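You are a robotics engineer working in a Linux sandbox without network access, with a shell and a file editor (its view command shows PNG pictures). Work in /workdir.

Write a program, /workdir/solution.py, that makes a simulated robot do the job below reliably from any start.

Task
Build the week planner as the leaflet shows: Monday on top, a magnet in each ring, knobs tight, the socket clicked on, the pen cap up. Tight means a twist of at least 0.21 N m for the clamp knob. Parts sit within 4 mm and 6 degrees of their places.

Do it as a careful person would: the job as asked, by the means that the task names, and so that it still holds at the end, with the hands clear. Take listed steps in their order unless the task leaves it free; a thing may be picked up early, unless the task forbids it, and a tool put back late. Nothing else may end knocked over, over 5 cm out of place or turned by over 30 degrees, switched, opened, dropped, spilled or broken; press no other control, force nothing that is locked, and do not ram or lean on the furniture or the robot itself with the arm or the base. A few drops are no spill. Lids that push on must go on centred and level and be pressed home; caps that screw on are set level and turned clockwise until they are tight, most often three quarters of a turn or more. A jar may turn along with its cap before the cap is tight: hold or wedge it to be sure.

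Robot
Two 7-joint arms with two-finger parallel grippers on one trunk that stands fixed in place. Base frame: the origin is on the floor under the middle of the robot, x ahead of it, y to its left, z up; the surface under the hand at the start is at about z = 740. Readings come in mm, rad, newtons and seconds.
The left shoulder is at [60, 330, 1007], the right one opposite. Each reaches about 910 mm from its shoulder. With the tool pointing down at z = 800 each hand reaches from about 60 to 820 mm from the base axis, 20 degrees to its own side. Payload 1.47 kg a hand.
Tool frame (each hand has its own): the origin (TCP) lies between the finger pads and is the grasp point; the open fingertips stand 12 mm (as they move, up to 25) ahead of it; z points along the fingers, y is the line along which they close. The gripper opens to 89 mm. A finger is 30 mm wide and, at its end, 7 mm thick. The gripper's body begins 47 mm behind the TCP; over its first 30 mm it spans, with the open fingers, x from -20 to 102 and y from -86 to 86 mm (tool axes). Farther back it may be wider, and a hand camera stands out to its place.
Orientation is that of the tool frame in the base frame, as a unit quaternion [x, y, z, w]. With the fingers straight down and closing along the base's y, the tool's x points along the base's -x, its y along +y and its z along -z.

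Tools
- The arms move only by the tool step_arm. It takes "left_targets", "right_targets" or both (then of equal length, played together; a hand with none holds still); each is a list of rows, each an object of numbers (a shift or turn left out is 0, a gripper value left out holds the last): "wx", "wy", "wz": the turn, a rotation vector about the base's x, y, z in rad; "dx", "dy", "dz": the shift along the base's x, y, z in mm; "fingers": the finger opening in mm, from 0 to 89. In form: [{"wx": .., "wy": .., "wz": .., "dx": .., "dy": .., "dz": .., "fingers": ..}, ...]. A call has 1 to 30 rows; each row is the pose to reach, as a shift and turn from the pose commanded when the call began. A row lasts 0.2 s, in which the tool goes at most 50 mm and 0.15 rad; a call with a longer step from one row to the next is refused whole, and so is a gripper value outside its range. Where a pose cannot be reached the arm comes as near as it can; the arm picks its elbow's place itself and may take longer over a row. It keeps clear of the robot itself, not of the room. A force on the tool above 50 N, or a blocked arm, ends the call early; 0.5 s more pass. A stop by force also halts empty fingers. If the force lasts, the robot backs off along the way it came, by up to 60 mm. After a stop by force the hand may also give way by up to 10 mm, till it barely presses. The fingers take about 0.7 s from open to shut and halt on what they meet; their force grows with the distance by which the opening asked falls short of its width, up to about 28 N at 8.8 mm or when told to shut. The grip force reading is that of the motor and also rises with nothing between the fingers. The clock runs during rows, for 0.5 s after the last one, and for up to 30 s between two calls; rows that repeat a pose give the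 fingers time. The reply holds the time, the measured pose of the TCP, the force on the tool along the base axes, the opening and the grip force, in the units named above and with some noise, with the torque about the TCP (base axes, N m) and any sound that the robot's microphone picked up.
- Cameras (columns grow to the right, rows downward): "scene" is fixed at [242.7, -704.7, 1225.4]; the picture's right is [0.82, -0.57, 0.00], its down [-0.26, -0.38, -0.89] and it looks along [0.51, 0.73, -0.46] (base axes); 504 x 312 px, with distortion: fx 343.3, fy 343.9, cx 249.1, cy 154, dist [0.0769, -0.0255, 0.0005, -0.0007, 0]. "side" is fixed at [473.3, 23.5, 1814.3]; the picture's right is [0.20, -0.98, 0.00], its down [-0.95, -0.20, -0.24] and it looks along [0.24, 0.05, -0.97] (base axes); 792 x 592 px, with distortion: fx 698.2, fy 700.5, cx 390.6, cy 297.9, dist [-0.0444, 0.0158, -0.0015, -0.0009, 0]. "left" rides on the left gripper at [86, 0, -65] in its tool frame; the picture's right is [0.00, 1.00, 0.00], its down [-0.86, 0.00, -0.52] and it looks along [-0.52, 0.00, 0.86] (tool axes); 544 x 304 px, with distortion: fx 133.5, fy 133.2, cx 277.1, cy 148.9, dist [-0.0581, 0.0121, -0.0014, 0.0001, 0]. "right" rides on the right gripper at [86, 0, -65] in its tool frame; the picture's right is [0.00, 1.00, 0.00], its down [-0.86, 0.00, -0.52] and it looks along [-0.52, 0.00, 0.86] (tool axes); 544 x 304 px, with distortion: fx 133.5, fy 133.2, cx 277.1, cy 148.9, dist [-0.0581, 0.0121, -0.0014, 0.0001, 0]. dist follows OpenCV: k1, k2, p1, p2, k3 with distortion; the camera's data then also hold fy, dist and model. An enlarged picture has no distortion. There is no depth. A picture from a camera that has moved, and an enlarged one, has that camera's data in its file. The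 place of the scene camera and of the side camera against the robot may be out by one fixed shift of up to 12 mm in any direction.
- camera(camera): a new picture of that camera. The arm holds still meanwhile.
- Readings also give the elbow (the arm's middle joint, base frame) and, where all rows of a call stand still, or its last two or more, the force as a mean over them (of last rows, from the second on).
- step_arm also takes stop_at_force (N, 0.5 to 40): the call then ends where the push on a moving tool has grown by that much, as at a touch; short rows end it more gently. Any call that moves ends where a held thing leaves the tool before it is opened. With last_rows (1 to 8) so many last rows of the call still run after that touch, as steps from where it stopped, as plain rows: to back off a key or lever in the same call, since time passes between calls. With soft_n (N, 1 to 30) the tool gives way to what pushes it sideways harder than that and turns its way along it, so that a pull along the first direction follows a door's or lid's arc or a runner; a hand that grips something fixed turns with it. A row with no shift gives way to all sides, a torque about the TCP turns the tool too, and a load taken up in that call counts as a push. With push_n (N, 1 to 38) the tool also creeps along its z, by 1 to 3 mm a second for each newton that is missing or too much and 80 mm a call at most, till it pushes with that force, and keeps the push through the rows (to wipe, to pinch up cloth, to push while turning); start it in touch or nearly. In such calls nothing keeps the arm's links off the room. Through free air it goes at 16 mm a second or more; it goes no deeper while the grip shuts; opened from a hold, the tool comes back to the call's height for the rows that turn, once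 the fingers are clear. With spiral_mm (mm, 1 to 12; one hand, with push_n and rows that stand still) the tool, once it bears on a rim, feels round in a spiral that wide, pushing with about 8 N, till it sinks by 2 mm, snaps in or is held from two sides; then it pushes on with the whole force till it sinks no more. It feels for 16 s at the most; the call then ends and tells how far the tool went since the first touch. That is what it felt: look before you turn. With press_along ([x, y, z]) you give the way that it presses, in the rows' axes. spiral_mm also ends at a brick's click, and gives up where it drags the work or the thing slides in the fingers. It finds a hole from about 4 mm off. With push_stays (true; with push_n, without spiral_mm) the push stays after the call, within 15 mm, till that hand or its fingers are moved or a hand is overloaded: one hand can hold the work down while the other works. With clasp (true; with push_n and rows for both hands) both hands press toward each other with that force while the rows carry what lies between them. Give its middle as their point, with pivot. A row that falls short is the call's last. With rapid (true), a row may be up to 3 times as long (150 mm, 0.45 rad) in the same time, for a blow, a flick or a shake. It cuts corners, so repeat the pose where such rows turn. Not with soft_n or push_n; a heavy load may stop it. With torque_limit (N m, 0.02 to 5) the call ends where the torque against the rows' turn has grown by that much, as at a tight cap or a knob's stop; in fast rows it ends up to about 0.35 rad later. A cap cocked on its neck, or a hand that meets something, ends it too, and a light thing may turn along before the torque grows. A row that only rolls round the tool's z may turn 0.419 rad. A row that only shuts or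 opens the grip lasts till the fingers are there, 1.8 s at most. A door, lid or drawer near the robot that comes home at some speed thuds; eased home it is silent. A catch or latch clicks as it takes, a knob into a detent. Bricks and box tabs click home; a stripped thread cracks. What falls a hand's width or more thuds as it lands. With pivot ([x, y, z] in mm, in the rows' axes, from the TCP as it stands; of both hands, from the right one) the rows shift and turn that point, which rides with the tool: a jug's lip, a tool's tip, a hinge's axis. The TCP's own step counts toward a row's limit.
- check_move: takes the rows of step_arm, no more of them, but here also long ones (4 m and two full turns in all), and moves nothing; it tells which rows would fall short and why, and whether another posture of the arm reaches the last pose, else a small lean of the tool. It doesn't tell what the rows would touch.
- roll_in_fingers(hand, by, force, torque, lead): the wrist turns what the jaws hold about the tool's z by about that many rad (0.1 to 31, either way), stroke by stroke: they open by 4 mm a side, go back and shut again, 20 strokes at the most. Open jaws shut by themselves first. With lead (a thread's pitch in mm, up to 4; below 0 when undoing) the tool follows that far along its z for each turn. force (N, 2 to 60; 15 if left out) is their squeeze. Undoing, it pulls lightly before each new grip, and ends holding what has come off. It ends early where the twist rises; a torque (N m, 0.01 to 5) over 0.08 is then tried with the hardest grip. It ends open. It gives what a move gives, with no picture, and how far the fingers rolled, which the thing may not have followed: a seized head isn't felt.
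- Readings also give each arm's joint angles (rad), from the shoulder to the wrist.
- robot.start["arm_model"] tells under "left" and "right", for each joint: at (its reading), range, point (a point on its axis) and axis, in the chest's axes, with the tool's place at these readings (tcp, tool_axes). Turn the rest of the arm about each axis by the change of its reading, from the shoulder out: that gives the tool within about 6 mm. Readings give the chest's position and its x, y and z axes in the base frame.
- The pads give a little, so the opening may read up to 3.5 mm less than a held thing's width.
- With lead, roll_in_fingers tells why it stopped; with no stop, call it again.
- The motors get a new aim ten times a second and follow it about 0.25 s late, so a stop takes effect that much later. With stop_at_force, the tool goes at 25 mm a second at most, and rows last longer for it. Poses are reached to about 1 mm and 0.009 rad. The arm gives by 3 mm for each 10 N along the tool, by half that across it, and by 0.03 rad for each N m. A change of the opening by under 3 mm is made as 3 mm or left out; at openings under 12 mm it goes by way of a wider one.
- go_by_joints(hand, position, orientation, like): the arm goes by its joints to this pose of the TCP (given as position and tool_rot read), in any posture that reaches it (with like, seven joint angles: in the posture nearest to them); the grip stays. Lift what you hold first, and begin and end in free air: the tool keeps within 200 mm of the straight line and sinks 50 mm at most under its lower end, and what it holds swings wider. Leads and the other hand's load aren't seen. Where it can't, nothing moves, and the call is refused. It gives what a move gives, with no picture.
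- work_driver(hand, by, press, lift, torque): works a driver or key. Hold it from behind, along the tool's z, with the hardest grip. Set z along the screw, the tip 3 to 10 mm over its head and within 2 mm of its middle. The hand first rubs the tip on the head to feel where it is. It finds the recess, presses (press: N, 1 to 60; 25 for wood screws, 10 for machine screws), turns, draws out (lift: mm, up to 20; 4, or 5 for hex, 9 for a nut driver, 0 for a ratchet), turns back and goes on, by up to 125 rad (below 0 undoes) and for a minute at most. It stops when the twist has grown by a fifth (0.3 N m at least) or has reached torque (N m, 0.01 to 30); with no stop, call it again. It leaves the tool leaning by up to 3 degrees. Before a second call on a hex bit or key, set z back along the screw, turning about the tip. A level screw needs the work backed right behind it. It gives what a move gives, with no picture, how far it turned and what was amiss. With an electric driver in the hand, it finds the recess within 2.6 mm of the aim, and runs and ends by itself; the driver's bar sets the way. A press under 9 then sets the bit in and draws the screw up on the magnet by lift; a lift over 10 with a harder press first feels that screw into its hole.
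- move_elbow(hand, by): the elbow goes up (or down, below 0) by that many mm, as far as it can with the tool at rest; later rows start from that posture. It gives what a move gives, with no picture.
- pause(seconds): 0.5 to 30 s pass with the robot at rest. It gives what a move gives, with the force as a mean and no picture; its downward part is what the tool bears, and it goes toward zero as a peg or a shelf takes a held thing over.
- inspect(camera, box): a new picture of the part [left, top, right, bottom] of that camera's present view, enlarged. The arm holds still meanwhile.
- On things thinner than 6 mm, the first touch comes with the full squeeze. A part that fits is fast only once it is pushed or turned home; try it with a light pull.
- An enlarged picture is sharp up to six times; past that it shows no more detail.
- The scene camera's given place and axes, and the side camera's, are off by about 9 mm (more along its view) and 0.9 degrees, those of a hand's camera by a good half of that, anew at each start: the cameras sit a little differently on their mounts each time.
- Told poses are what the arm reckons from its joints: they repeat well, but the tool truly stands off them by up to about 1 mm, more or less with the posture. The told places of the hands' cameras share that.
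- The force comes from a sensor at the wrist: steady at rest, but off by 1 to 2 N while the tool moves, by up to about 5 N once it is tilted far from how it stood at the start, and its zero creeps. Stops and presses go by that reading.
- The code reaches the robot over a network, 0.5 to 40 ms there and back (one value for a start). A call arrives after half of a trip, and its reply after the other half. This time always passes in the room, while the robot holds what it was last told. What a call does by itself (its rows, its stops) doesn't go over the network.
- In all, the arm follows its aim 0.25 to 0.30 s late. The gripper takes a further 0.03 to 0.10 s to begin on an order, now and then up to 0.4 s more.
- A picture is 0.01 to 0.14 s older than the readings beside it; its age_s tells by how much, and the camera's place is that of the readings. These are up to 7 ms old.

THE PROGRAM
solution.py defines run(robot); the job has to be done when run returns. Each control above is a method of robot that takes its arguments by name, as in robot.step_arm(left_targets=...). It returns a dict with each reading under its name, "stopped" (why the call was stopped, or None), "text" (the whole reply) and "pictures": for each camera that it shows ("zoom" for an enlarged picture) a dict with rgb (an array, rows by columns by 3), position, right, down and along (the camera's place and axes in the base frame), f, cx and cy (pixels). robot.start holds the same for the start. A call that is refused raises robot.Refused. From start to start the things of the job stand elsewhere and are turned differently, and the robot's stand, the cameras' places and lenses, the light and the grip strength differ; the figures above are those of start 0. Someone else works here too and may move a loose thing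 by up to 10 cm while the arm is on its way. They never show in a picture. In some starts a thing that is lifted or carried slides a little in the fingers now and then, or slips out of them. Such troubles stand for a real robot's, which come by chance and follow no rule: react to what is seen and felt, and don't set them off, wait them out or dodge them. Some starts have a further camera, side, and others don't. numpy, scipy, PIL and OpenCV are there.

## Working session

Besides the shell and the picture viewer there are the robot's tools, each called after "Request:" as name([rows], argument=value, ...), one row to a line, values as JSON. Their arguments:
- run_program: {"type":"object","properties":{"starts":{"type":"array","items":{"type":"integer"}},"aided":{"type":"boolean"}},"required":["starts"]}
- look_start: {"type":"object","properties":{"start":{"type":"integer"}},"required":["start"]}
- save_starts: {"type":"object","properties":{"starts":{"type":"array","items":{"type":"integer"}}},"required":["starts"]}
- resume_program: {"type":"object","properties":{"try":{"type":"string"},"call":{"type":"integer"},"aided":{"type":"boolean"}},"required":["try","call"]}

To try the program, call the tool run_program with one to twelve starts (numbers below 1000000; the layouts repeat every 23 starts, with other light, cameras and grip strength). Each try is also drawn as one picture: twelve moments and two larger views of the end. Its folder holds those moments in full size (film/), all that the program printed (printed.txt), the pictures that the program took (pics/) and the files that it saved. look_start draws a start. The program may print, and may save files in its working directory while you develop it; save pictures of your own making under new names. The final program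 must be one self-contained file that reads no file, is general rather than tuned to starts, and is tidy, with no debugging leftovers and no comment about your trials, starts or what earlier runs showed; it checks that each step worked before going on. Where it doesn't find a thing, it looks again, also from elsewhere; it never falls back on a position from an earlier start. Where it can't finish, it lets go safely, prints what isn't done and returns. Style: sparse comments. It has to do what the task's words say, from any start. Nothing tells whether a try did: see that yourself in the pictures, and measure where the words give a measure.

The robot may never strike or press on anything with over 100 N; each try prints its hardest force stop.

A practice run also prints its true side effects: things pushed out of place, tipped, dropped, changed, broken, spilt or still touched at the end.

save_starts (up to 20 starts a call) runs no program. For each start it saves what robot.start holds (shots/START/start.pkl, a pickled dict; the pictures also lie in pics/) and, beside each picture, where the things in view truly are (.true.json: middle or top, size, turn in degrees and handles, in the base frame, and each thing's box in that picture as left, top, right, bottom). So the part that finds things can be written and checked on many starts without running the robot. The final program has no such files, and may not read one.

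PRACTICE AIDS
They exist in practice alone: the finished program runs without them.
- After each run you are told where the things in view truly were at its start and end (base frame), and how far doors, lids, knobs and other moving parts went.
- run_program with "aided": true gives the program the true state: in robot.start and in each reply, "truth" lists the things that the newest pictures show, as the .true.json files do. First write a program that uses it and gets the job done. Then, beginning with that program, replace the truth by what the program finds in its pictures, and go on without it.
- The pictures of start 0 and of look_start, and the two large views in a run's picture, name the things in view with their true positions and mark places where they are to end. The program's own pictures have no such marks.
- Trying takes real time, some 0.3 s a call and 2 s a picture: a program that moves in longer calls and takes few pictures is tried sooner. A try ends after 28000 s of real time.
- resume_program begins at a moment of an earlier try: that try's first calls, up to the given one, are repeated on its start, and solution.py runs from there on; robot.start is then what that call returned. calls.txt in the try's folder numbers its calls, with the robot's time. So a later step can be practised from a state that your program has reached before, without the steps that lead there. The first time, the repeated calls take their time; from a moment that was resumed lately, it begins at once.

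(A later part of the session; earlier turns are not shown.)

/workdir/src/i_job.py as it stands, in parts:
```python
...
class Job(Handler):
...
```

```bash
cd /workdir && cat src/h_handling.py
```

```text
# ---------------------------------------------------------------- looking, taking and setting down

STATIONS = (('left', 600, 340), ('right', 610, -300), ('right', 600, 30))
SPARE_STATIONS = (('left', 520, 560), ('right', 520, -540), ('left', 520, 150), ('right', 690, -380), ('right', 520, -140))
WORK_AREA = (-600, 715)
RETRIES = 8
ABOVE_RIM = 25.0
SEARCH = ((0, 0), (0, 1.8), (0, -1.8), (1.8, 0), (-1.8, 0), (0, 3.5), (0, -3.5), (3.5, 0), (-3.5, 0))
RELAY_POINTS = ((540, 0), (540, -200), (540, 200), (620, -480), (620, 520), (480, -330), (480, 330))


def grown(part, T, margin):
    low, high = part.shape.low - margin, part.shape.high + margin
    return placed(T, list(itertools.product(*zip(low, high))))


class Handler:
    """Keeps track of the parts and moves them about."""

    def __init__(self, room):
        self.room, self.edge, self.reserved = room, None, Boxes.join([])
        self.surveys, self.handled = 0, None

    def start(self):
        for arm in self.room.arms:
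            for x, y in ((600, 330), (640, 470), (680, 200)):
                arm.travel(frame((x, y * arm.side, TABLE + 250), tool_axes(0, 30)))
                if arm.calibrate() > 0.6:
                    break
            else:
                raise Trouble(f'the {arm.hand} camera does not show its fingers clearly')
            view = arm.picture()
            ground = np.array([(x, y, TABLE) for x in range(520, 860, 8) for y in range(-560, 560, 8)])
            arm.white = np.median(view.values(view.image, ground[view.sees(ground)]), 0) / TABLE_COLOUR
        self.survey()

    def overview(self, stations):
        views = []
        for hand, x, y in stations:
            arm, y = getattr(self.room, hand), y + (0, 0, 50, -50)[self.surveys % 4]
            try:
                self.make_way(arm.other, np.array([x, y, TABLE + 280]))
                arm.travel(frame((x, y, TABLE + 280), tool_axes(0, 30)), opening=89)
            except Trouble:
                continue
            tall = self.room.boxes([part for part in self.room.parts if part.carrier is None])
            for near, far in ((x - 110, x + 220), (x + 190, x + 520)):
                view = arm.picture([(near, y - 290, TABLE), (far, y + 290, TABLE)])
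                views.append(view.block(Boxes.join([view.blockers, tall])))
        return views

    def survey(self):
        """Finds the loose parts that are not where they were, from further stations if need be."""
        views = self.overview(STATIONS)
        if self.edge is None:
            chart = Map(views)
            self.edge = chart.table_edge()
            self.room.fixtures.update(leaflet=chart.leaflet(), rack=chart.rack(self.edge))
        former = {part: part.pose for part in self.room.parts if part.carrier is None}
        lost = [part for part in former if part is self.handled or part.pose is None or self.gone(part, views)]
        for part in lost:
            part.put(None)
        if not self.identify(lost, former, views):
            self.identify(lost, former, views + self.overview(SPARE_STATIONS))
        for part in lost:
            part.put(former[part] if part.pose is None else part.pose)
        self.surveys += 1

    def gone(self, part, views):
        sighting = self.sight(part.kind, part.pose, views)
        return sighting.fit.count > 10 and (sighting.quality < 0.25 or not part.is_at(sighting.pose, 6))

    def identify(self, parts, former, views):
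        """Looks for those of the parts whose places are unknown; tells whether all were found."""
        chart = Map(views)
        ground = np.stack(np.broadcast_arrays(chart.XS[:, None], chart.YS, TABLE + 1), -1)
        behind = self.room.fixtures['leaflet'].distances(ground.reshape(-1, 3)).min(0, initial=99) < 5
        allowed = ~behind.reshape(ground.shape[:2]) & (ground[..., 0] > self.edge) & (np.abs(ground[..., 1]) < 700)
        for kind in dict.fromkeys(part.kind for part in parts if part.pose is None):
            alike = [part for part in self.room.parts if part.kind is kind]
            guesses = [guess for up in kind.ups for guess in chart.guesses(kind, up, allowed, len(alike) + 2)]
            sightings = [(merit, self.sight(kind, self.supported(kind, T), views)) for merit, T in guesses]
            for merit, sighting in sorted(sightings, key=lambda s: -s[0] / 2 - s[1].quality):
                part, least = next((part for part in alike if part.pose is None), None), 0.35 if self.surveys else 0.53
                if part and merit / 2 + sighting.quality > least and self.vacant(kind, sighting.pose):
                    likely = frame(R=about(Z, -90)) if former[part] is None else former[part]
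                    pose = min((sighting.pose @ flip for flip in kind.lookalikes), key=lambda T: gap(T, likely)[1])
                    sigma = (4, 4, 0.3, 0, 0, 2)
                    part.put(Sighting(kind, pose, sighting.views, sigma).best_lookalike(sigma).pose)
                    if self.surveys and (part is self.handled or not part.is_at(likely, 6)):
                        self.examine(part)
        return all(part.pose is not None for part in parts)

    def vacant(self, kind, T):
        """Tells whether a part could be at T; once things have fallen, it may lie on others, or across its like."""
        boxes, long = kind.shape.boxes.at(T), T[:3, :3] @ kind.long
        for other in self.room.parts:
            if other.pose is not None and other.boxes.clearance(boxes) < -5:
                across = kind.slender and other.kind.slender and abs(long @ other.pose[:3, :3] @ other.kind.long) < 0.97
                if not self.surveys or other.kind.colour == kind.colour and not across:
                    return False
        return self.room.fixtures['leaflet'].clearance(boxes) > -8

    def examine(self, part):
        """Measures a part that may have fallen anyhow in three close views, and forgets it if they do not show it."""
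        kind, guess, views = part.kind, part.pose, []
        arm = self.room.left if part.centre[1] > self.room.parts[0].centre[1] else self.room.right
        self.make_way(arm.other, part.centre)
        for line in unit(np.array([(1, 1, -1.3), (1, 0, -3), (1, -1, -1.3)])):
            with contextlib.suppress(Trouble):
                self.watch(arm, placed(guess, kind.inner), 2 * line, [part], dips=(45, 70))
                views.append(self.view_of(arm, part, 80 if kind.slender else 35, shade=0.9 if kind.colour == 'light' else 0.4))
        if views:
            sighting = fallen_sighting(kind, guess, views, self.edge + 3, self.room.random)
            part.put(None)
            part.put(sighting.pose if sighting.quality > 0.3 and self.vacant(kind, sighting.pose) else None)

    def supported(self, kind, T):
        """A pose on the table, raised if the part lies in the rack or in its cradle."""
        foot = np.r_[placed(T, kind.shape.middle)[:2], TABLE]
        in_rack = self.room.fixtures['rack'].distances(foot[None]).min(initial=9) < 1
        return shifted(T, max(in_rack * RACK_FLOOR, kind.cradle) * Z)

    @staticmethod
    def sight(kind, T, views, sigma=(5, 5, 0.5, 0, 0, 4)):
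        corners = placed(T, kind.shape.corners[::3])

        def sharpness(view):
            return view.sees(corners).mean() ** 3 * view.f / np.sum((view.eye - corners.mean(0)) ** 2)

        return Sighting(kind, T, sorted(views, key=sharpness)[-2:], sigma)

    def make_way(self, arm, point, distance=330):
        """Sends an idle arm off to its own side if it is near the point."""
        if not arm.load and (arm.body().distances(point[None]).min() < distance - 120 or arm.pose[1, 3] * arm.side < 200):
            self.park(arm)

    def park(self, arm):
        places = ((430, 520, 270, 20), (480, 480, 320, 45), (520, 440, 300, 70))
        if not any(arm.reach(frame((x, y * arm.side, TABLE + z), tool_axes(0, pitch))) for x, y, z, pitch in places):
            raise Trouble(f'the {arm.hand} arm cannot get out of the way')

    def view_of(self, arm, part, margin=12, shade=0.4):
        view, fixtures = arm.picture(grown(part, part.pose, margin)), self.room.fixtures
        view.shade = shade
        return view.block(Boxes.join([view.blockers, self.room.boxes([part]), fixtures['rack'], fixtures['leaflet']]))

    def look_at(self, arm, part):
        """Measures a part where it lies or is held; fails if it is no longer there."""
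        view, kind, held = self.view_of(arm, part, 18), part.kind, isinstance(part.carrier, Arm)
        sigma = (1.5, 1.5, 1.5, 0.5, 0.5, 0.5) if held else (4, 4, 1, 0.2, 0.2, 3)
        sighting = Sighting(kind, part.pose, [view], sigma).or_slid(sigma)
        if held and sighting.quality < 0.45:
            return
        if sighting.quality < 0.3:
            raise Trouble(f'the {part.name} is not where it was')
        doubtful = sighting.marks and sighting.mismatch > 0.3
        best = sighting.best_lookalike(np.array(sigma) / 2, 0.15) if doubtful else sighting
        sunk = 0 if held else (part.centre - placed(best.pose, part.shape.middle))[2]
        part.put(shifted(best.pose, sunk * Z), part.carrier)
        if best is not sighting:
            raise Trouble(f'the {part.name} lies another way round')

    def look_in_hand(self, arm, part):
        """Follows how the part slides in the fingers by comparing looks; fails if it has slipped out."""
        part.check_held()
        tool, views, kind = arm.pose, [self.view_of(arm, part)], part.kind
        grasp = tool[:3, :3], tool[:3, 3]
        if part.looks is None:
            sighting = Sighting(kind, part.pose, views, (1.5, 0.3, 0.7, 0.2, 0.4, 0.3), *grasp)
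            across = tool[:3, 0] @ (placed(sighting.pose, part.shape.middle) - part.centre)
            part.put(shifted(part.pose, across * tool[:3, 0] * (not kind.slender)), arm)
            part.looks = inverse(tool) @ sighting.pose
            return
        former, wide = tool @ part.looks, (3, 0.2, 3, 0.2, 3, 0.2)
        same = Sighting(kind, former, views, (0.5, 0.2, 0.5, 0.2, 0.3, 0.2), *grasp)
        moved = Sighting(kind, former, views, wide, *grasp).or_slid(wide)
        if moved.fit.score > max(same.fit.score + 0.15, 0.3) and moved.quality > same.quality:
            part.regrip(moved.pose @ inverse(former) @ part.pose)
            part.looks = inverse(tool) @ moved.pose

    def watch(self, arm, points, line, skip, avoid=(), dips=(12, 27, 45)):
        """Takes a free hand to where its camera sees the points, as nearly along the line as may be."""
        centre, distance = (points.min(0) + points.max(0)) / 2, 150 + 0.35 * np.linalg.norm(np.ptp(points, axis=0))
        screens = Boxes.join([arm.other.body(), self.room.boxes(skip)])
        obstacles, hand, stands = Boxes.join([arm.obstacles(), *avoid]), gripper_boxes(89), []
        for yaw, dip, lean, far in itertools.product(range(-100, 101, 20), dips, (15, 35), (1, 1.3)):
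            sight, R = about(Z, yaw) @ about(Y, dip) @ X, tool_axes(yaw, 121 - dip - lean)
            T = frame(centre - far * distance * sight - R @ arm.mount[:3, 3], R)
            cost = far / 3 + yaw * arm.side / 900 + max(TABLE + 120 - T[2, 3], 0) / 150
            stands.append((cost - abs(sight @ line) - 1.5 * arm.sees_from(T, points, screens), T))
        fit = (T for _, T in sorted(stands, key=lambda stand: stand[0])
               if hand.at(T).clearance(obstacles) > 25 and arm.postures([T], obstacles, 10)[1].min(initial=99) < 5)
        if not any(arm.reach(T, opening=89, avoid=avoid) for T in itertools.islice(fit, 6)):
            raise Trouble(f'the {arm.hand} hand has nowhere to watch from')

    def view_on_site(self, arm, part, points, least=0.48):
        """A view of the part whose camera pose is trued up by what it shows of the planner so far."""
        base, built = self.room.parts[0], Shape(2.5)
        for other in self.room.parts:
            if other is base or other.rides(base) and other is not part:
                built.include(other.shape, inverse(base.pose) @ other.pose)
        view = arm.picture(points)
        hands, view.shade = view.blockers, 0.4
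        loose = self.room.boxes([other for other in self.room.parts if other is base or other.rides(base) and other is not part])
        fit = Fit([(built.done(), view.block(Boxes.join([hands, loose])))], base.pose, (2, 2, 2, 0.3, 0.3, 0.4), pivot=points.mean(0))
        if fit.score < least:
            raise Trouble('the base is not where it was')
        view.pose = base.pose @ inverse(fit.pose) @ view.pose
        return view.block(Boxes.join([hands, self.room.boxes([part])]))

    def follow_base(self, arm, part, points):
        """Takes a view on site and notes from it how the planner has shifted on the table."""
        base, view, centre = self.room.parts[0], self.view_on_site(arm, part, points, 0.3), points.mean(0)
        drift = arm.pose @ arm.mount @ inverse(view.pose)
        drift = shifted(turned(np.eye(4), about(Z, heading(drift[:3, 0])), centre), flattened(placed(drift, centre) - centre, Z))
        base.put(drift @ base.pose)
        view.pose = drift @ view.pose
        return view

    def line_up(self, part, seat):
        """Measures how a held part stands to the rim of its seat; the fingers hide so much of a short one that it takes both cameras."""
        arm, kind, ends = part.carrier, part.kind, grown(part, seat, 20)
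        tool, points = arm.pose, np.vstack([grown(part, part.pose, 15), ends, ends - 20 * Z])
        views = [self.view_on_site(arm.other, part, points)]
        if not kind.slender:
            with contextlib.suppress(Trouble):
                views.append(self.view_on_site(arm, part, points))
        sigma, grasp = (3, 0.5, 3, 0.3, 2, 0.3), (tool[:3, :3], tool[:3, 3])
        best = Sighting(kind, part.pose, views, sigma, *grasp).or_slid(sigma)
        for angle in (8, -8, 16, -16, 24, -24):
            if best.quality < 0.4:
                other = Sighting(kind, turned(part.pose, about(tool[:3, 1], angle), tool[:3, 3]), views, sigma, *grasp)
                best = other if other.quality > max(best.quality + 0.1, 0.4) else best
        if best.marks and best.mismatch > 0.3:
            best = best.best_lookalike(np.array(sigma) / 4, 0.15)
        change = gap(best.pose, part.pose)
        if best.quality > 0.3:
            part.regrip(best.pose)
            part.looks = None
        return change[0] < 8 and change[1] < 5 if best.quality > 0.3 else not kind.slender

    def confirm(self, arm, part):
        """Checks that a part sits where it was put."""
        sigma = (2, 2, 2, 1, 1, 1)
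        sighting = Sighting(part.kind, part.pose, [self.view_on_site(arm, part, grown(part, part.pose, 30))], sigma)
        if sighting.quality < 0.25 or np.linalg.norm(placed(sighting.pose, part.shape.middle) - part.centre) > 4:
            part.put(part.pose)
            raise Trouble(f'the {part.name} is not in its place')

    def take(self, part, leg):
        berth, giver, self.handled = leg.take, part.carrier, part
        arm, hold = berth.arm, berth.hold
        if not isinstance(giver, Arm):
            part.put(berth.pose, giver)
            self.make_way(arm.other, part.centre)
        tool = part.pose @ berth.grasp
        arm.travel(backed(tool), [tool, shifted(tool, berth.spot.lift)], leg.like, berth.opening)
        self.look_at(arm, part)
        tool = part.pose @ berth.grasp
        if arm.line(backed(tool, 35)) or arm.line(tool, 5, stop_at_force=8):
            arm.line(backed(tool))
            raise Trouble(f'something is in the way of the {part.name}')
        arm.grip(max(hold.width - 12, 0))
        if not hold.fits(arm.width) or arm.width > hold.width + 2.5:
            arm.grip(berth.opening)
            arm.line(backed(tool))
            raise Trouble(f'the {part.name} is not between the fingers')
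        part.put(arm.pose @ inverse(hold.tool), arm)
        part.hold, part.looks = hold, None
        self.look_in_hand(arm, part)
        if isinstance(giver, Arm):
            giver.grip(min(giver.width + 16, 89))
            giver.line(backed(giver.aim))
            self.park(giver)
        else:
            arm.shift(berth.spot.lift, 15)
        self.look_in_hand(arm, part)

    def carry(self, part, berth):
        """Brings the held part to where its straight way into the spot begins."""
        arm = berth.arm
        tool = berth.pose @ inverse(part.offset)
        self.make_way(arm.other, tool[:3, 3])
        arm.travel(shifted(tool, berth.spot.lift), [tool, berth.spot.way_out(tool)])
        self.look_in_hand(arm, part)

    def bring(self, part, goal):
        """Carries the part to just before the goal, changing the hold on the way if need be."""
        if part.pose is None:
            raise Trouble(f'the {part.name} is not to be seen')
        if isinstance(part.carrier, Arm):
            berth = Planner(self.room, part).berth(part.carrier, part.hold, goal)
            if berth:
                self.carry(part, berth)
                return berth
            self.put_away(part.carrier, part)
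        for _ in range(4):
            planner, start = Planner(self.room, part), self.here(part)
            legs = planner.direct(start, goal)
            if not legs and part.kind.slender:
                legs = planner.handover(start, goal)
            if legs:
                for leg in legs:
                    self.take(part, leg)
                    self.carry(part, leg.leave)
                return legs[-1].leave
            if not planner.berths(start, 1):
                self.clear_round(part)
                continue
            yaws = (0, 90, 180, 270)[:1 if part.kind.round and part.pose[2, 2] > 0.9 else 4]
            legs = planner.relay(start, self.free_spots(part, RELAY_POINTS, part.kind.ups, yaws), goal)
            if not legs and part.pose[2, 2] < -0.9:
                on_side = self.free_spots(part, RELAY_POINTS, part.kind.ups[1:], yaws)
                legs = next(filter(None, (planner.direct(start, stop) for stop in on_side)), [])
            if not legs:
                break
            self.take(part, legs[0])
            self.carry(part, legs[0].leave)
            self.set_down(part, legs[0].leave)
        raise Trouble(f'there is no way to bring the {part.name} to its place')

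    def attempt(self, step, *arguments):
        """Runs a step; after a mishap it frees the hands, looks round again and repeats it."""
        for mishaps in itertools.count():
            try:
                if mishaps:
                    self.recover()
                return step(*arguments)
            except Trouble:
                if mishaps == RETRIES:
                    raise

    def recover(self):
        for arm in self.room.arms:
            self.free_hand(arm)
        self.survey()

    def free_hand(self, arm):
        """Puts down what the hand holds and draws it back from whatever is near."""
        for part in [part for part in self.room.parts if part.carrier is arm]:
            self.put_away(arm, part)
        if arm.hand_boxes().at(arm.pose).clearance(arm.obstacles()) < 8:
            arm.line(backed(arm.aim), 10, stop_at_force=10)

    def stand_clear(self):
        for step, arm in itertools.product((self.free_hand, self.park), self.room.arms):
            with contextlib.suppress(Trouble):
                step(arm)

    def put_away(self, arm, part):
        """Sets a held part down wherever its hold allows."""
        if not part.hold.fits(arm.width):
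            return part.put(None)
        planner, kind = Planner(self.room, part), part.kind
        near = [np.clip(part.centre[:2], (0, -450), (620, 450)), *RELAY_POINTS]
        for rise in (0, 5, 12, 24):
            for spot in self.free_spots(part, near, kind.ups, (0, 90, 45, 135)):
                for poses in (spot.poses, [T @ flip for T in spot.poses for flip in kind.lookalikes]):
                    berth = planner.berth(arm, part.hold, Spot([shifted(T, rise * Z) for T in poses]))
                    if berth:
                        self.carry(part, berth)
                        return self.set_down(part, berth)
        raise Trouble(f'there is no room to put the {part.name} down')

    def insert(self, part, goal, depth, suits=lambda hold: True, press=5.0, slack=3.0):
        """Brings a part over a seat of this depth and lowers it in; where it catches on the rim, it tries round about."""
        spot, offsets = Spot([goal @ spin for spin in part.kind.spins], (depth + ABOVE_RIM) * Z, suits), list(SEARCH)
        for _ in range(3):
            berth = self.bring(part, spot)
            arm, goal, rim = berth.arm, berth.pose, shifted(berth.pose, depth * Z)
            lowered = arm.body().at(frame(-spot.lift))
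            points = np.vstack([placed(T, part.kind.inner[:30]) for T in (part.pose, rim, goal)])
            line = arm.pose[:3, 1] * (1 if part.kind.slender else 0.2)
            self.watch(arm.other, points, line, [part], [lowered, lowered.at(frame(-HOVER * arm.pose[:3, 2]))])
            aside = unit(np.cross(Z, arm.pose[:3, 1]))
            while offsets and self.line_up(part, rim):
                across, along = offsets.pop(0)
                if self.lower(part, shifted(goal, across * aside + along * np.cross(aside, Z)), depth, press) < slack:
                    return berth
                arm.shift((goal[2, 3] - part.pose[2, 3]) * Z + spot.lift, 8)
                part.check_held()
            if not offsets:
                break
        raise Trouble(f'the {part.name} does not go in')

    @staticmethod
    def lower(part, goal, depth, press):
        """Moves a held part to its seat in small steps, giving way sideways, till it bears; tells what is left to go."""
        arm, tool, up = part.carrier, goal @ inverse(part.offset), goal[:3, 2]
        arm.line(shifted(tool, (depth + ABOVE_RIM) * up), 10)
        rest, height, nudges = arm.weigh(), depth + 3, 0
        arm.line(shifted(tool, (depth + 4) * up), 5, stop_at_force=5)
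        while height > -6:
            stopped = arm.line(shifted(tool, height * up), 4, stop_at_force=press + 3)
            force, torque = arm.wrench - rest
            push, reached = force @ up, (part.pose - goal)[:3, 3] @ up
            side = force - push * up
            if reached > 4.5 and (stopped or push > 3.5 or abs(torque @ tool[:3, 1]) > 0.25 and push > 1.2):
                if np.linalg.norm(side) < 0.5 or nudges == 4:
                    break
                tool, height, nudges = shifted(tool, 0.8 * unit(side)), reached - 0.3, nudges + 1
            elif stopped or push > press:
                break
            else:
                tool = shifted(tool, 0.2 * (side - np.clip(side, -0.6, 0.6)))
                height -= 1 if height > depth - 6 or height < 4.5 else min(height - 4, 10)
        return (part.pose - goal)[:3, 3] @ up

    def clear_round(self, part):
        """Drags a flat part into the open, or moves aside the neighbour that keeps the fingers off a part."""
        if np.ptp(placed(part.pose, part.shape.corners)[:, 2]) < 10 and self.drag(part):
            return
        loose = [other for other in self.room.parts[1:] if other.carrier is None and other.pose is not None]
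        for other in sorted(loose, key=lambda p: p.boxes.clearance(part.boxes, 99))[:4]:
            if other is not part and Planner(self.room, part, [other]).berths(self.here(part), 1):
                return self.move_aside(other, part.boxes)
        raise Trouble(f'the {part.name} is out of reach')

    def drag_ways(self, part):
        """Ways into the open for a flat part, first along its length and then nearer: the corner and the end."""
        fixtures, along = self.room.fixtures, part.pose[:3, :3] @ part.kind.long
        others = Boxes.join([fixtures['rack'], fixtures['leaflet'], self.room.boxes([part])])
        least, planner = min(part.boxes.clearance(others), 6) - 1.5, Planner(self.room, part)
        ways = itertools.product(range(-300, 301, 20), range(-40, 200, 20))
        for slide, pull in sorted(ways, key=lambda way: np.abs(way).sum()):
            corner, end = slide * along, slide * along - pull * X
            offsets = [*np.linspace(0 * X, corner, 12), *np.linspace(corner, end, 6)]
            if (self.on_table(part, shifted(part.pose, end)) and part.boxes.at(frame(end)).clearance(others) > 15
                    and all(part.boxes.at(frame(offset)).clearance(others) > least for offset in offsets)
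                    and planner.berths(Spot([shifted(part.pose, end + 20 * X)]), 1)):
                yield corner, end, offsets

    def drag(self, part):
        """Slides a flat part into the open with two fingertips pressed on its top; tells whether there was a way."""
        start, along, opening = part.pose, part.pose[:3, :3] @ part.kind.long, 70
        top = np.r_[part.centre[:2], placed(start, part.shape.corners)[:, 2].max()]
        ahead = heading(np.cross(along, Z)) % 180
        for corner, end, offsets in itertools.islice(self.drag_ways(part), 12):
            for pitch, yaw, arm in itertools.product((15, 30), (ahead, ahead - 180), self.room.arms):
                R = tool_axes(yaw, pitch)
                tool, obstacles = frame(top - R @ (-16, 0, fingertip(opening)), R), arm.obstacles([part])
                poses = [shifted(tool, offset) for offset in (50 * Z, 0 * Z, corner, end, end + 50 * Z)]
                room = min(gripper_boxes(opening).at(shifted(tool, offset)).clearance(obstacles) for offset in offsets)
                if room > 2 and len(arm.postures(poses, obstacles, 10)[1]):
                    self.make_way(arm.other, top)
                    arm.travel(poses[0], poses[1:], opening=opening)
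                    self.look_at(arm, part)
                    tool = part.pose @ inverse(start) @ tool
                    arm.line(shifted(tool, 8 * Z))
                    arm.line(shifted(tool, -5 * Z), 1, stop_at_force=7)
                    if not arm.shift(corner, 10):
                        arm.shift(end - corner, 10)
                    arm.shift(50 * Z)
                    part.put(shifted(part.pose, end))
                    self.look_at(arm, part)
                    return True
        return False

    def move_aside(self, part, away_from=None):
        planner, start = Planner(self.room, part), self.here(part)
        up = max(part.kind.ups, key=lambda v: abs(v @ part.pose[2, :3]))
        up = up * np.sign(up @ part.pose[2, :3])
        yaw = heading(part.pose[:3, :3] @ part.kind.resting(up)[0, :3])
        near = [np.clip(part.centre[:2], (0, -450), (620, 450)), *RELAY_POINTS]
        for spot in self.free_spots(part, near, [up], [yaw], away_from):
            for leg in planner.direct(start, spot):
                self.take(part, leg)
                self.carry(part, leg.leave)
                return self.set_down(part, leg.leave)
        raise Trouble(f'the {part.name} cannot be moved aside')

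    def let_go(self, part, berth, carrier=None):
        arm = berth.arm
        part.put(berth.pose, carrier)
        arm.grip(berth.opening)
        arm.line(berth.spot.way_out(arm.aim), 20)

    def set_down(self, part, berth):
        arm = berth.arm
        tool = berth.pose @ inverse(part.offset)
        if not arm.line(shifted(tool, 5 * Z), 5, stop_at_force=8):
            arm.line(shifted(tool, -1.5 * Z), 1, stop_at_force=6)
        self.let_go(part, berth)
        self.look_at(arm, part)

    def free_spots(self, part, near, ups, yaws, away_from=None):
        """Clear places on the table, nearest first to each of the given points in turn."""
        taken = Boxes.join([self.room.boxes([part]), self.reserved, self.room.fixtures['leaflet'],
                            self.room.fixtures['rack'], away_from or self.reserved])
        grid = np.array([(x, y) for x in np.arange(self.edge + 40, 800, 20) for y in range(-560, 580, 20)])
        for (up, yaw), point in itertools.product(itertools.product(ups, yaws), near):
            for x, y in grid[np.argsort(np.linalg.norm(grid - point, axis=1))[:250]]:
                T = part.kind.resting(up, x, y, yaw)
                if self.on_table(part, T) and part.shape.boxes.at(T).clearance(taken) > 27:
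                    yield Spot([T @ spin for spin in part.kind.spins])
                    break

    def on_table(self, part, T):
        x, y, _ = placed(T, part.shape.corners).T
        return x.min() > self.edge + 22 and y.min() > WORK_AREA[0] and y.max() < WORK_AREA[1]

    def here(self, part):
        """The spot where a part lies, with a lift that takes it out of any seat."""
        others = self.room.boxes([other for other in self.room.parts if other is part or other.rides(part)])
        lift = next((z for z in range(45, 200, 15) if part.boxes.at(frame(z * Z)).clearance(others) > 1), 45)
        return Spot([part.pose @ spin for spin in part.kind.spins], (lift + 10 * (lift > 45)) * Z, loose=True)
```

```bash
cd /workdir && sed -n 1,200p src/e_motion.py; grep -n "creep" dry_hooks.py; grep -h TRIAL runs/059*/dev.txt | cut -c1-200 | sed 's/^[^ ]* TRIAL//' | grep step
```

```text
def effort(q, other):
    return 0.7 * np.linalg.norm((q - other) * JOINT_WEIGHTS, axis=-1)


def joint_line(q, other, step=0.035):
    return np.linspace(q, other, 2 + int(np.sum(np.abs(other - q) * JOINT_WEIGHTS) / step))


class Part:
    """A thing with a shape, lying loose or riding on a hand or on another part."""

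    def __init__(self, name, kind):
        self.name, self.kind, self.shape = name, kind, kind.shape
        self.carrier = self.offset = self.hold = self.looks = None

    @property
    def pose(self):
        if self.carrier is None:
            return self.offset
        return None if self.carrier.pose is None else self.carrier.pose @ self.offset

    @property
    def centre(self):
        return placed(self.pose, self.shape.middle)

    @property
    def boxes(self):
        return self.shape.boxes.at(self.pose)

    def put(self, T, carrier=None):
        self.carrier, self.offset = carrier, T if carrier is None else inverse(carrier.pose) @ T

    def regrip(self, T):
        """Notes that the part sits otherwise in the fingers."""
        self.put(T, self.carrier)
        self.hold = Hold(inverse(self.offset), self.hold.width, 0)

    def check_held(self):
        if not self.hold.fits(self.carrier.width):
            self.put(None)
            raise Trouble(f'the {self.name} has slipped out')

    def is_at(self, T, slack):
        if self.pose is None:
            return False
        points = self.shape.corners * (Z if self.kind.round else 1)
        return min(np.abs(placed(self.pose, points) - placed(T @ spin, points)).max() for spin in self.kind.spins) < slack

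    def rides(self, carrier):
        return self.carrier is carrier or isinstance(self.carrier, Part) and self.carrier.rides(carrier)


class Room:
    """The robot's latest readings and everything known to stand around it."""

    def __init__(self, robot):
        self.robot, self.readings = robot, dict(robot.start)
        self.parts, self.snaps, self.random = [], 0, np.random.default_rng(0)
        self.fixtures = {'table': Boxes.spanning([(470, 1500), (-900, 900), (TABLE - 60, TABLE)]),
                         'trunk': Boxes.spanning([(-120, 130), (-210, 210), (300, 1150)]),
                         'leaflet': Boxes.spanning([(820, 1200), (-400, 400), (TABLE, TABLE + 320)]),
                         'rack': Boxes.spanning([(490, 950), (-600, 600), (TABLE, TABLE + 50)])}
        self.arms = self.left, self.right = Arm(self, 'left'), Arm(self, 'right')

    def call(self, control, **arguments):
        try:
            reply = getattr(self.robot, control)(**arguments)
        except self.robot.Refused as refusal:
            raise Trouble(f'{control} was refused: {refusal}')
        self.readings.update(reply)
        self.snaps += any(line.startswith('heard') and 'snap' in line for line in reply['text'].splitlines())
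        return reply

    def boxes(self, skip=()):
        return Boxes.join(part.boxes for part in self.parts if part.pose is not None and part not in skip)


class Arm:
    def __init__(self, room, hand):
        start = room.robot.start
        self.room, self.hand, self.side = room, hand, 1 if hand == 'left' else -1
        self.chain = Chain(start['arm_model'][hand], frame(start['chest position'], np.transpose(start['chest axes'])))
        self.lens = lens = start['pictures'][hand]
        axes = Rotation.from_matrix(np.c_[lens['right'], lens['down'], lens['along']]).as_matrix()
        self.mount = inverse(self.pose) @ frame(lens['position'], axes)
        self.white, self.aim = np.ones(3), self.pose

    def reading(self, name):
        return np.array(self.room.readings[f'{self.hand}_{name}'], float)

    @property
    def pose(self):
        return frame(self.reading('position'), Rotation.from_quat(self.reading('tool_rot')).as_matrix())

    @property
    def joints(self):
        return self.reading('joint angles')

    @property
    def width(self):
        return float(np.clip(self.reading('grip_width'), 0, 89))

    @property
    def wrench(self):
        return np.array([self.reading('wrist_force'), self.reading('ft_torque')])

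    @property
    def other(self):
        return self.room.right if self is self.room.left else self.room.left

    @property
    def load(self):
        return [part for part in self.room.parts if part.rides(self)]

    def hand_boxes(self, opening=None):
        """The gripper and what it holds, in the tool frame."""
        held = [part.shape.boxes.at(inverse(self.pose) @ part.pose) for part in self.load]
        return Boxes.join([gripper_boxes(self.width if opening is None else opening)] + held)

    def body(self):
        centres, radii = self.chain.spheres(self.chain.forward(self.joints)[3])
        links = Boxes(centres[0], np.tile(np.eye(3), (len(radii), 1, 1)), np.outer(radii, [0.9] * 3))
        return Boxes.join([links, gripper_boxes(self.width).at(self.pose)])

    def obstacles(self, skip=()):
        return Boxes.join([*self.room.fixtures.values(), self.room.boxes(self.load + list(skip)), self.other.body()])

    def link_room(self, q, obstacles):
        centres, radii = self.chain.spheres(self.chain.forward(q)[3])
        return (obstacles.distances(centres.reshape(-1, 3)).min(0).reshape(len(centres), -1) - radii)[:, 1:].min(1)

    def postures(self, poses, obstacles, count=40):
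        """Postures at the first pose from which the tool can run on through the others, and their costs."""
        q = self.chain.postures(poses[0])
        if not len(q):
            return q, np.zeros(0)
        order = np.argsort(self.chain.discomfort(q))[:1 + len(q) * 3 // 4]
        way = [T for A, B in zip(poses, poses[1:]) for T in between(A, B, 35)]
        trail, good = self.chain.follow(q[order[::1 + len(order) // count]], poses[:1] + way)
        flat, shape = trail.reshape(-1, 7), trail.shape[:2]
        good &= self.link_room(flat, obstacles).reshape(shape).min(1) > 8
        good &= self.chain.agility(flat).reshape(shape).min(1) > (0.045 if way else 0)
        return trail[good, 0], self.chain.discomfort(flat).reshape(shape).max(1)[good]

    def path_check(self, goal):
        """A test of whether a close row of postures keeps the arm clear on its way to the goal."""
        obstacles, hand, ends = self.obstacles(), self.hand_boxes(), self.chain.forward([self.joints, goal])[0]
        slack = [min(hand.at(T).clearance(obstacles), MARGIN) - 4 for T in ends]
        ceiling = max(ends[:, 2, 3].max() + 80, TABLE + 380)
        edge = min(ends[:, 0, 3].min() - 30, 420 if self.load else 300)

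        def clear(q):
            poses = self.chain.forward(q)[0]
            at = poses[:, :3, 3]
            if at[:, 2].max() > ceiling or at[:, 0].min() < edge or self.link_room(q, obstacles).min() < 5:
                return False
            need = np.min([s + 0.2 * np.linalg.norm(at - T[:3, 3], axis=1) for s, T in zip(slack, ends)], 0)
            return all(hand.at(poses[i]).clearance(obstacles) >= min(need[i], MARGIN)
                       for i in np.argsort(np.arange(len(q)) % 7))

        return clear

    def low_route(self, goal):
        """A path on which the joints turn evenly while the load keeps low and off the table's edge, in case it slips."""
        start, clear, random = self.joints, self.path_check(goal), self.room.random
        A, B = np.c_[self.chain.forward([start, goal])[0][:, :3, 3], [0, 1]]
        tracks = []
        for stray in np.linspace(0, 1, 300):
            stops = A + (B - A) * np.sort(random.uniform(size=(2, 3)), 0)[:, [0, 0, 1, 2]]
            stops[:, :3] += stray * random.uniform((-130, -130, 0), (130, 130, 260), (2, 3))
            tracks.append(np.vstack([A, stops, B]))

        def exposure(track):
            harm = track[:, 2] - TABLE + 2 * np.maximum(570 - track[:, 0], 0) + 10 * np.maximum(515 - track[:, 0], 0)
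            return (harm[1:] + harm[:-1]) @ np.linalg.norm(np.diff(track, axis=0), axis=1)

        paces = np.r_[[1 / 20] * 3, len(joint_line(start, goal))]
        for track in sorted(tracks, key=exposure):
            track = np.vstack([np.linspace(a, b, 2 + int(np.linalg.norm((b - a) * paces))) for a, b in zip(track, track[1:])])
            q = self.chain.nudged(start + track[:, 3:] * (goal - start), track[:, :3])
            if self.chain.margins(q[1:]).min() > 0 and np.abs(np.diff(q, axis=0)).max() < 0.15 and clear(q):
                return q
        return None

    def route(self, goal):
        """Postures to pass by straight lines in joint space, found by growing a tree of moves from either end."""
        start, clear, random = self.joints, self.path_check(goal), self.room.random
        if clear(joint_line(start, goal)):
            return [start, goal]
        ends, trees = self.chain.forward([start, goal])[0], [[[start]], [[goal]]]
        for attempt in range(400):
            mine, theirs = trees[attempt % 2], trees[1 - attempt % 2]
            aim = start + (goal - start) * random.uniform(size=7) + random.normal(size=7) * (0.15 + attempt / 600)
            if attempt < 60:
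                end, across = ends[attempt % 2], (ends[1 - attempt % 2] - ends[attempt % 2])[:3, 3]
                offset = random.normal(size=3) * 30 + Z * (40 + 12 * (attempt % 20))
                offset += attempt // 20 * random.uniform(0, 0.6) * across
                aim = self.chain.follow(mine[0], between(end, shifted(end, offset), 60))[0][0, -1]
31:Arm.creep=lambda s,way,f,n: s.shift((8 if n>10 else 0.01)*way) or True
 3 step 0.6 ON 0.7,1.3:-0.7,-0.5 0.8,1.3:-0.7,-0.2 0.2,1.3:-0.0,-1.6 up -0.0,1.9:-0.0,-1.7 down -1.8 -1.3 1.4 3.4 3.5 -2.0 d-1.9
 3 step 0.6 ON 3.1,0.1:0.2,-0.1 2.4,0.4:0.1,-0.2 1.9,0.5:0.3,-1.7 up 1.4,1.2:0.3,-1.8 down -1.6 0.1 1.1 2.6 3.8 -1.9 d0.4
 3 step 0.6 ON 2.3,0.8:0.1,0.0 1.3,1.1:0.1,-0.1 1.1,1.2:0.1,-1.4 up 0.9,1.7:-0.0,-1.4 down -1.4 -0.9 1.6 2.3 3.8 -2.2 d-0.9
 3 step 0.6 -- 2.9,-1.6:4.5,-0.3 up 3.1,-1.4:2.3,-1.4 d3.5
 3 step 1 -- 1.9,-2.9:1.9,-1.5 up 5.5,-0.2:7.9,2.0 d5.9
 1 step 0.6 -- 2.1,0.1:0.5,0.0 1.6,1.2:1.1,-0.3 1.2,1.2:2.4,0.2 up 1.2,1.9:2.3,-0.5 d1.6
 1 step 0.6 ON 1.4,1.1:0.7,1.5 1.3,1.1:0.4,0.7 0.6,1.3:1.1,-1.2 up 0.6,1.5:0.3,-2.8 down -2.3 -1.3 1.4 2.5 -2.5 d0.6
 1 step 0.6 ON 4.0,-1.1:0.0,0.1 3.0,-0.1:0.2,0.0 1.0,-0.1:-2.1,-1.6 up 1.0,-0.5:-2.8,-2.0 down -1.9 -0.8 -0.8 0.6 0.6 3.0 -1.8 d0.2
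 1 step 0.6 -- 4.3,-1.0:0.4,0.0 3.4,-0.0:0.3,-0.1 3.1,0.4:1.6,-0.3 up 3.2,0.9:1.0,0.1 d3.5
 1 step 1 -- 0.6,2.2:-0.0,0.1 -0.1,2.6:0.9,-0.1 -0.2,3.5:1.7,-0.5 up -0.3,4.9:0.6,-0.1 d-0.3
 0 step 0.3 ON 3.0,-0.1:0.1,0.0 2.4,0.1:0.1,0.0 1.0,-1.0:-0.4,-1.7 up 1.0,-0.9:-1.7,-2.4 down -2.7 -1.7 -1.6 0.4 1.1 4.0 3.4 3.6 3.0 4.0 5.7 8.5 d1.4
 0 step 0.3 ON 0.6,-0.3:0.3,0.0 0.8,-0.3:0.0,0.3 0.2,-0.3:2.3,0.9 up 0.3,-0.2:0.1,-2.2 down -1.1 -0.6 1.9 -3.1 d0.7
 0 step 0.3 -- 1.1,-0.4:0.3,0.0 0.2,-0.5:0.8,0.0 0.1,0.1:1.7,-0.6 up 0.1,0.5:1.4,-0.1 d0.5
 0 step 0.3 -- -0.3,-0.7:0.7,0.2 -0.3,-0.7:0.7,-0.2 -0.3,-0.7:2.6,-0.7 up -0.5,0.2:2.5,-0.6 d-0.1
```

```bash
cd /workdir && sed -n 200,343p src/e_motion.py
```

```text
                aim = self.chain.follow(mine[0], between(end, shifted(end, offset), 60))[0][0, -1]
            aim = np.clip(aim, *self.chain.limits.T)
            branch = min(mine, key=lambda path: effort(path[-1], aim))
            if not clear(joint_line(branch[-1], aim)):
                continue
            mine.append(branch + [aim])
            for other in sorted(theirs, key=lambda path: effort(path[-1], aim))[:3]:
                if clear(joint_line(aim, other[-1])):
                    path, stops = (mine[-1] + other[::-1])[::-1 if attempt % 2 else 1], [0]
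                    while stops[-1] < len(path) - 1:
                        stops.append(next(j for j in range(len(path) - 1, stops[-1], -1)
                                          if j == stops[-1] + 1 or clear(joint_line(path[stops[-1]], path[j]))))
                    return [path[i] for i in stops]
        return None

    def travel(self, T, *arguments, **options):
        if not self.reach(T, *arguments, **options):
            raise Trouble(f'the {self.hand} arm has no way to {T[:3, 3].round()}')

    def reach(self, T, then=(), like=None, opening=None, avoid=()):
        """Goes to T through free air, in a posture fit for the straight moves that follow; tells whether it could."""
        if self.hand_boxes().at(T).clearance(self.obstacles()) < 0:
            return False
        goals, costs = self.postures([T, *then], Boxes.join([self.obstacles(), *avoid]))
        goals = goals[np.argsort(costs + effort(goals, self.joints if like is None else like))]
        routes, move = ((self.low_route, self.route), self.glide) if self.load else ((self.route,), self.swing)
        for route, goal in itertools.product(routes, goals[::1 + len(goals) // 4]):
            path = route(goal)
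            if path is not None and move(path, T):
                self.rows([T], opening)
                return True
        return False

    def swing(self, path, T):
        """Runs through the postures in hops; tells whether the robot took them all."""
        hops = [q for a, b in zip(path, path[1:])
                for q in np.linspace(a, b, 2 + int(np.max(np.abs(b - a) * JOINT_WEIGHTS) / 0.8))[1:]]
        return all(map(self.hop, hops, [*self.chain.forward(hops)[0][:-1], T]))

    def glide(self, path, T):
        """Carries a load gently: the tool follows the path in rows, and hops only set the posture right."""
        way = np.vstack([joint_line(a, b, 0.01) for a, b in zip(path, path[1:])])
        poses = self.chain.forward(way)[0]
        paces = np.cumsum([0] + [max(np.divide(gap(A, B), (34, 6))) for A, B in zip(poses, poses[1:])])
        marks = np.searchsorted(paces, np.linspace(0, paces[-1], 2 + int(paces[-1]))[1:-1])
        way, poses = np.vstack([way[marks], path[-1]]), [*poses[marks], T]
        obstacles = self.obstacles()
        while poses:
            trail = self.chain.follow([self.joints], poses[:30])[0][0]
            near = np.max(np.abs(trail - way[:30]) * JOINT_WEIGHTS, 1) < 0.25
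            safe = (self.chain.agility(trail) > 0.07) & (self.chain.margins(trail) > 0) & (self.link_room(trail, obstacles) > 5)
            count = int(np.cumprod(near & safe).sum())
            if count and self.rows(poses[:count]):
                raise Trouble(f'the {self.hand} arm was stopped on its way')
            count = count or min(2, len(poses))
            if not self.hop(way[count - 1], poses[count - 1]):
                return False
            way, poses = way[count:], poses[count:]
        return True

    def hop(self, q, T):
        try:
            reply = self.room.call('go_by_joints', hand=self.hand, position=T[:3, 3].tolist(), like=q.tolist(),
                                   orientation=Rotation.from_matrix(T[:3, :3]).as_quat().tolist())
        except Trouble:
            return False
        self.aim = self.pose if reply['stopped'] else T
        if reply['stopped']:
            raise Trouble(f'the {self.hand} arm was stopped on its way')
        return True

    def rows(self, poses, opening=None, **options):
        rows = []
        for T in poses:
            values = np.r_[T[:3, 3] - self.aim[:3, 3], turn_vector(T[:3, :3] @ self.aim[:3, :3].T)].round(5)
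            rows.append(dict(zip(('dx', 'dy', 'dz', 'wx', 'wy', 'wz'), values.tolist())))
            if opening is not None:
                rows[-1]['fingers'] = float(opening)
        stopped = self.room.call('step_arm', **{f'{self.hand}_targets': rows}, **options)['stopped']
        self.aim = self.pose if stopped else poses[-1]
        return stopped

    def line(self, T, step=25.0, **options):
        """Moves straight to T; tells why it stopped short, if it did."""
        while True:
            poses = between(self.aim, T, step)
            stopped = self.rows(poses[:30], **options)
            if stopped or len(poses) <= 30:
                return stopped

    def shift(self, offset, step=25.0, **options):
        return self.line(shifted(self.aim, offset), step, **options)

    def weigh(self):
        """The force and torque on the wrist at rest."""
        self.rows([self.aim])
        return self.wrench

    def creep(self, way, force, rest):
        """Takes small steps along the way till they meet this force."""
        for _ in range(20):
            if (rest - self.wrench[0]) @ way < force:
                self.shift(0.8 * way)

    def grip(self, opening):
        self.rows([self.aim] * 2, opening)

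    def picture(self, points=None, least=91):
        """An enlarged picture of the region round the points; without points, of the whole view."""
        camera, lens = self.pose @ self.mount, self.lens
        size = np.array(lens['rgb'].shape[1::-1], float)
        low, high = np.zeros(2), size
        if points is not None:
            local = placed(inverse(camera), points)
            flat = local[:, :2] / np.maximum(local[:, 2:], 10)
            r2 = np.minimum(np.sum(flat ** 2, 1, keepdims=True), 5)
            pixels = flat * (1 + lens['dist'][0] * r2 + lens['dist'][1] * r2 ** 2) * lens['f'] + [lens['cx'], lens['cy']]
            low, high = np.clip(pixels.min(0), 0, size), np.clip(pixels.max(0), 0, size)
            span = size * np.clip(np.max((high - low + 8) / size), least / size[0], 1)
            low = np.clip((low + high - span) / 2, 0, size - span)
            high = low + span
        picture = self.room.call('inspect', camera=self.hand, box=np.r_[low, high].tolist())['pictures']['zoom']
        return View(picture, camera, self.white).block(Boxes.join([gripper_boxes(self.width).at(self.pose), self.other.body()]))

    def calibrate(self):
        """Finds how the camera really sits from pictures of the hand's own fingers over bare table."""
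        shots = []
        for opening in (22, 55, 89):
            self.grip(opening)
            corners = [(x, y, 10) for x in (-35, 22) for y in (-64, 64)]
            shots.append((finger_outline(self.width), self.picture(placed(self.pose, corners))))
        for sigma in ((4, 4, 7, 0.6, 0.6, 0.6), (1, 1, 1.5, 0.4, 0.4, 0.4)):
            for _, view in shots:
                view.pose, view.blockers = self.mount, Boxes.join([])
            fit = Fit(shots, np.eye(4), sigma, axes=self.mount[:3, :3], pivot=self.mount[:3, 3])
            self.mount = inverse(fit.pose) @ self.mount
        return fit.score

    def sees_from(self, T, points, screens):
        """The share of the points that the camera would see with the tool at T."""
        camera = T @ self.mount
        local = placed(inverse(camera), points)
        within = np.all(np.abs(local[:, :2]) < local[:, 2:] * [1.5, 1.0], 1)
        return np.mean(within & ~Boxes.join([screens, gripper_boxes(89).at(T).only(np.arange(13))]).hide(points, camera[:3, 3], 0))
```

```bash
cd /workdir
cat ed.py
```

```text
import glob
def sub(a,b,f=None):
    fs=[f] if f else [g for g in glob.glob('/workdir/src/*.py') if a in open(g).read()]
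    assert len(fs)==1,(a,fs)
    s=open(fs[0]).read(); assert s.count(a)==1,(fs,a,s.count(a)); open(fs[0],'w').write(s.replace(a,b))
def span(a,b,new):
    """replace from the start of a up to the start of b (b=None: end of file)"""
    fs=[g for g in glob.glob('/workdir/src/*.py') if a in open(g).read()]; assert len(fs)==1,(a,fs)
    s=open(fs[0]).read(); assert s.count(a)==1,(a,s.count(a)); i=s.index(a); j=len(s) if b is None else s.index(b,i+1); open(fs[0],'w').write(s[:i]+new+s[j:])
```

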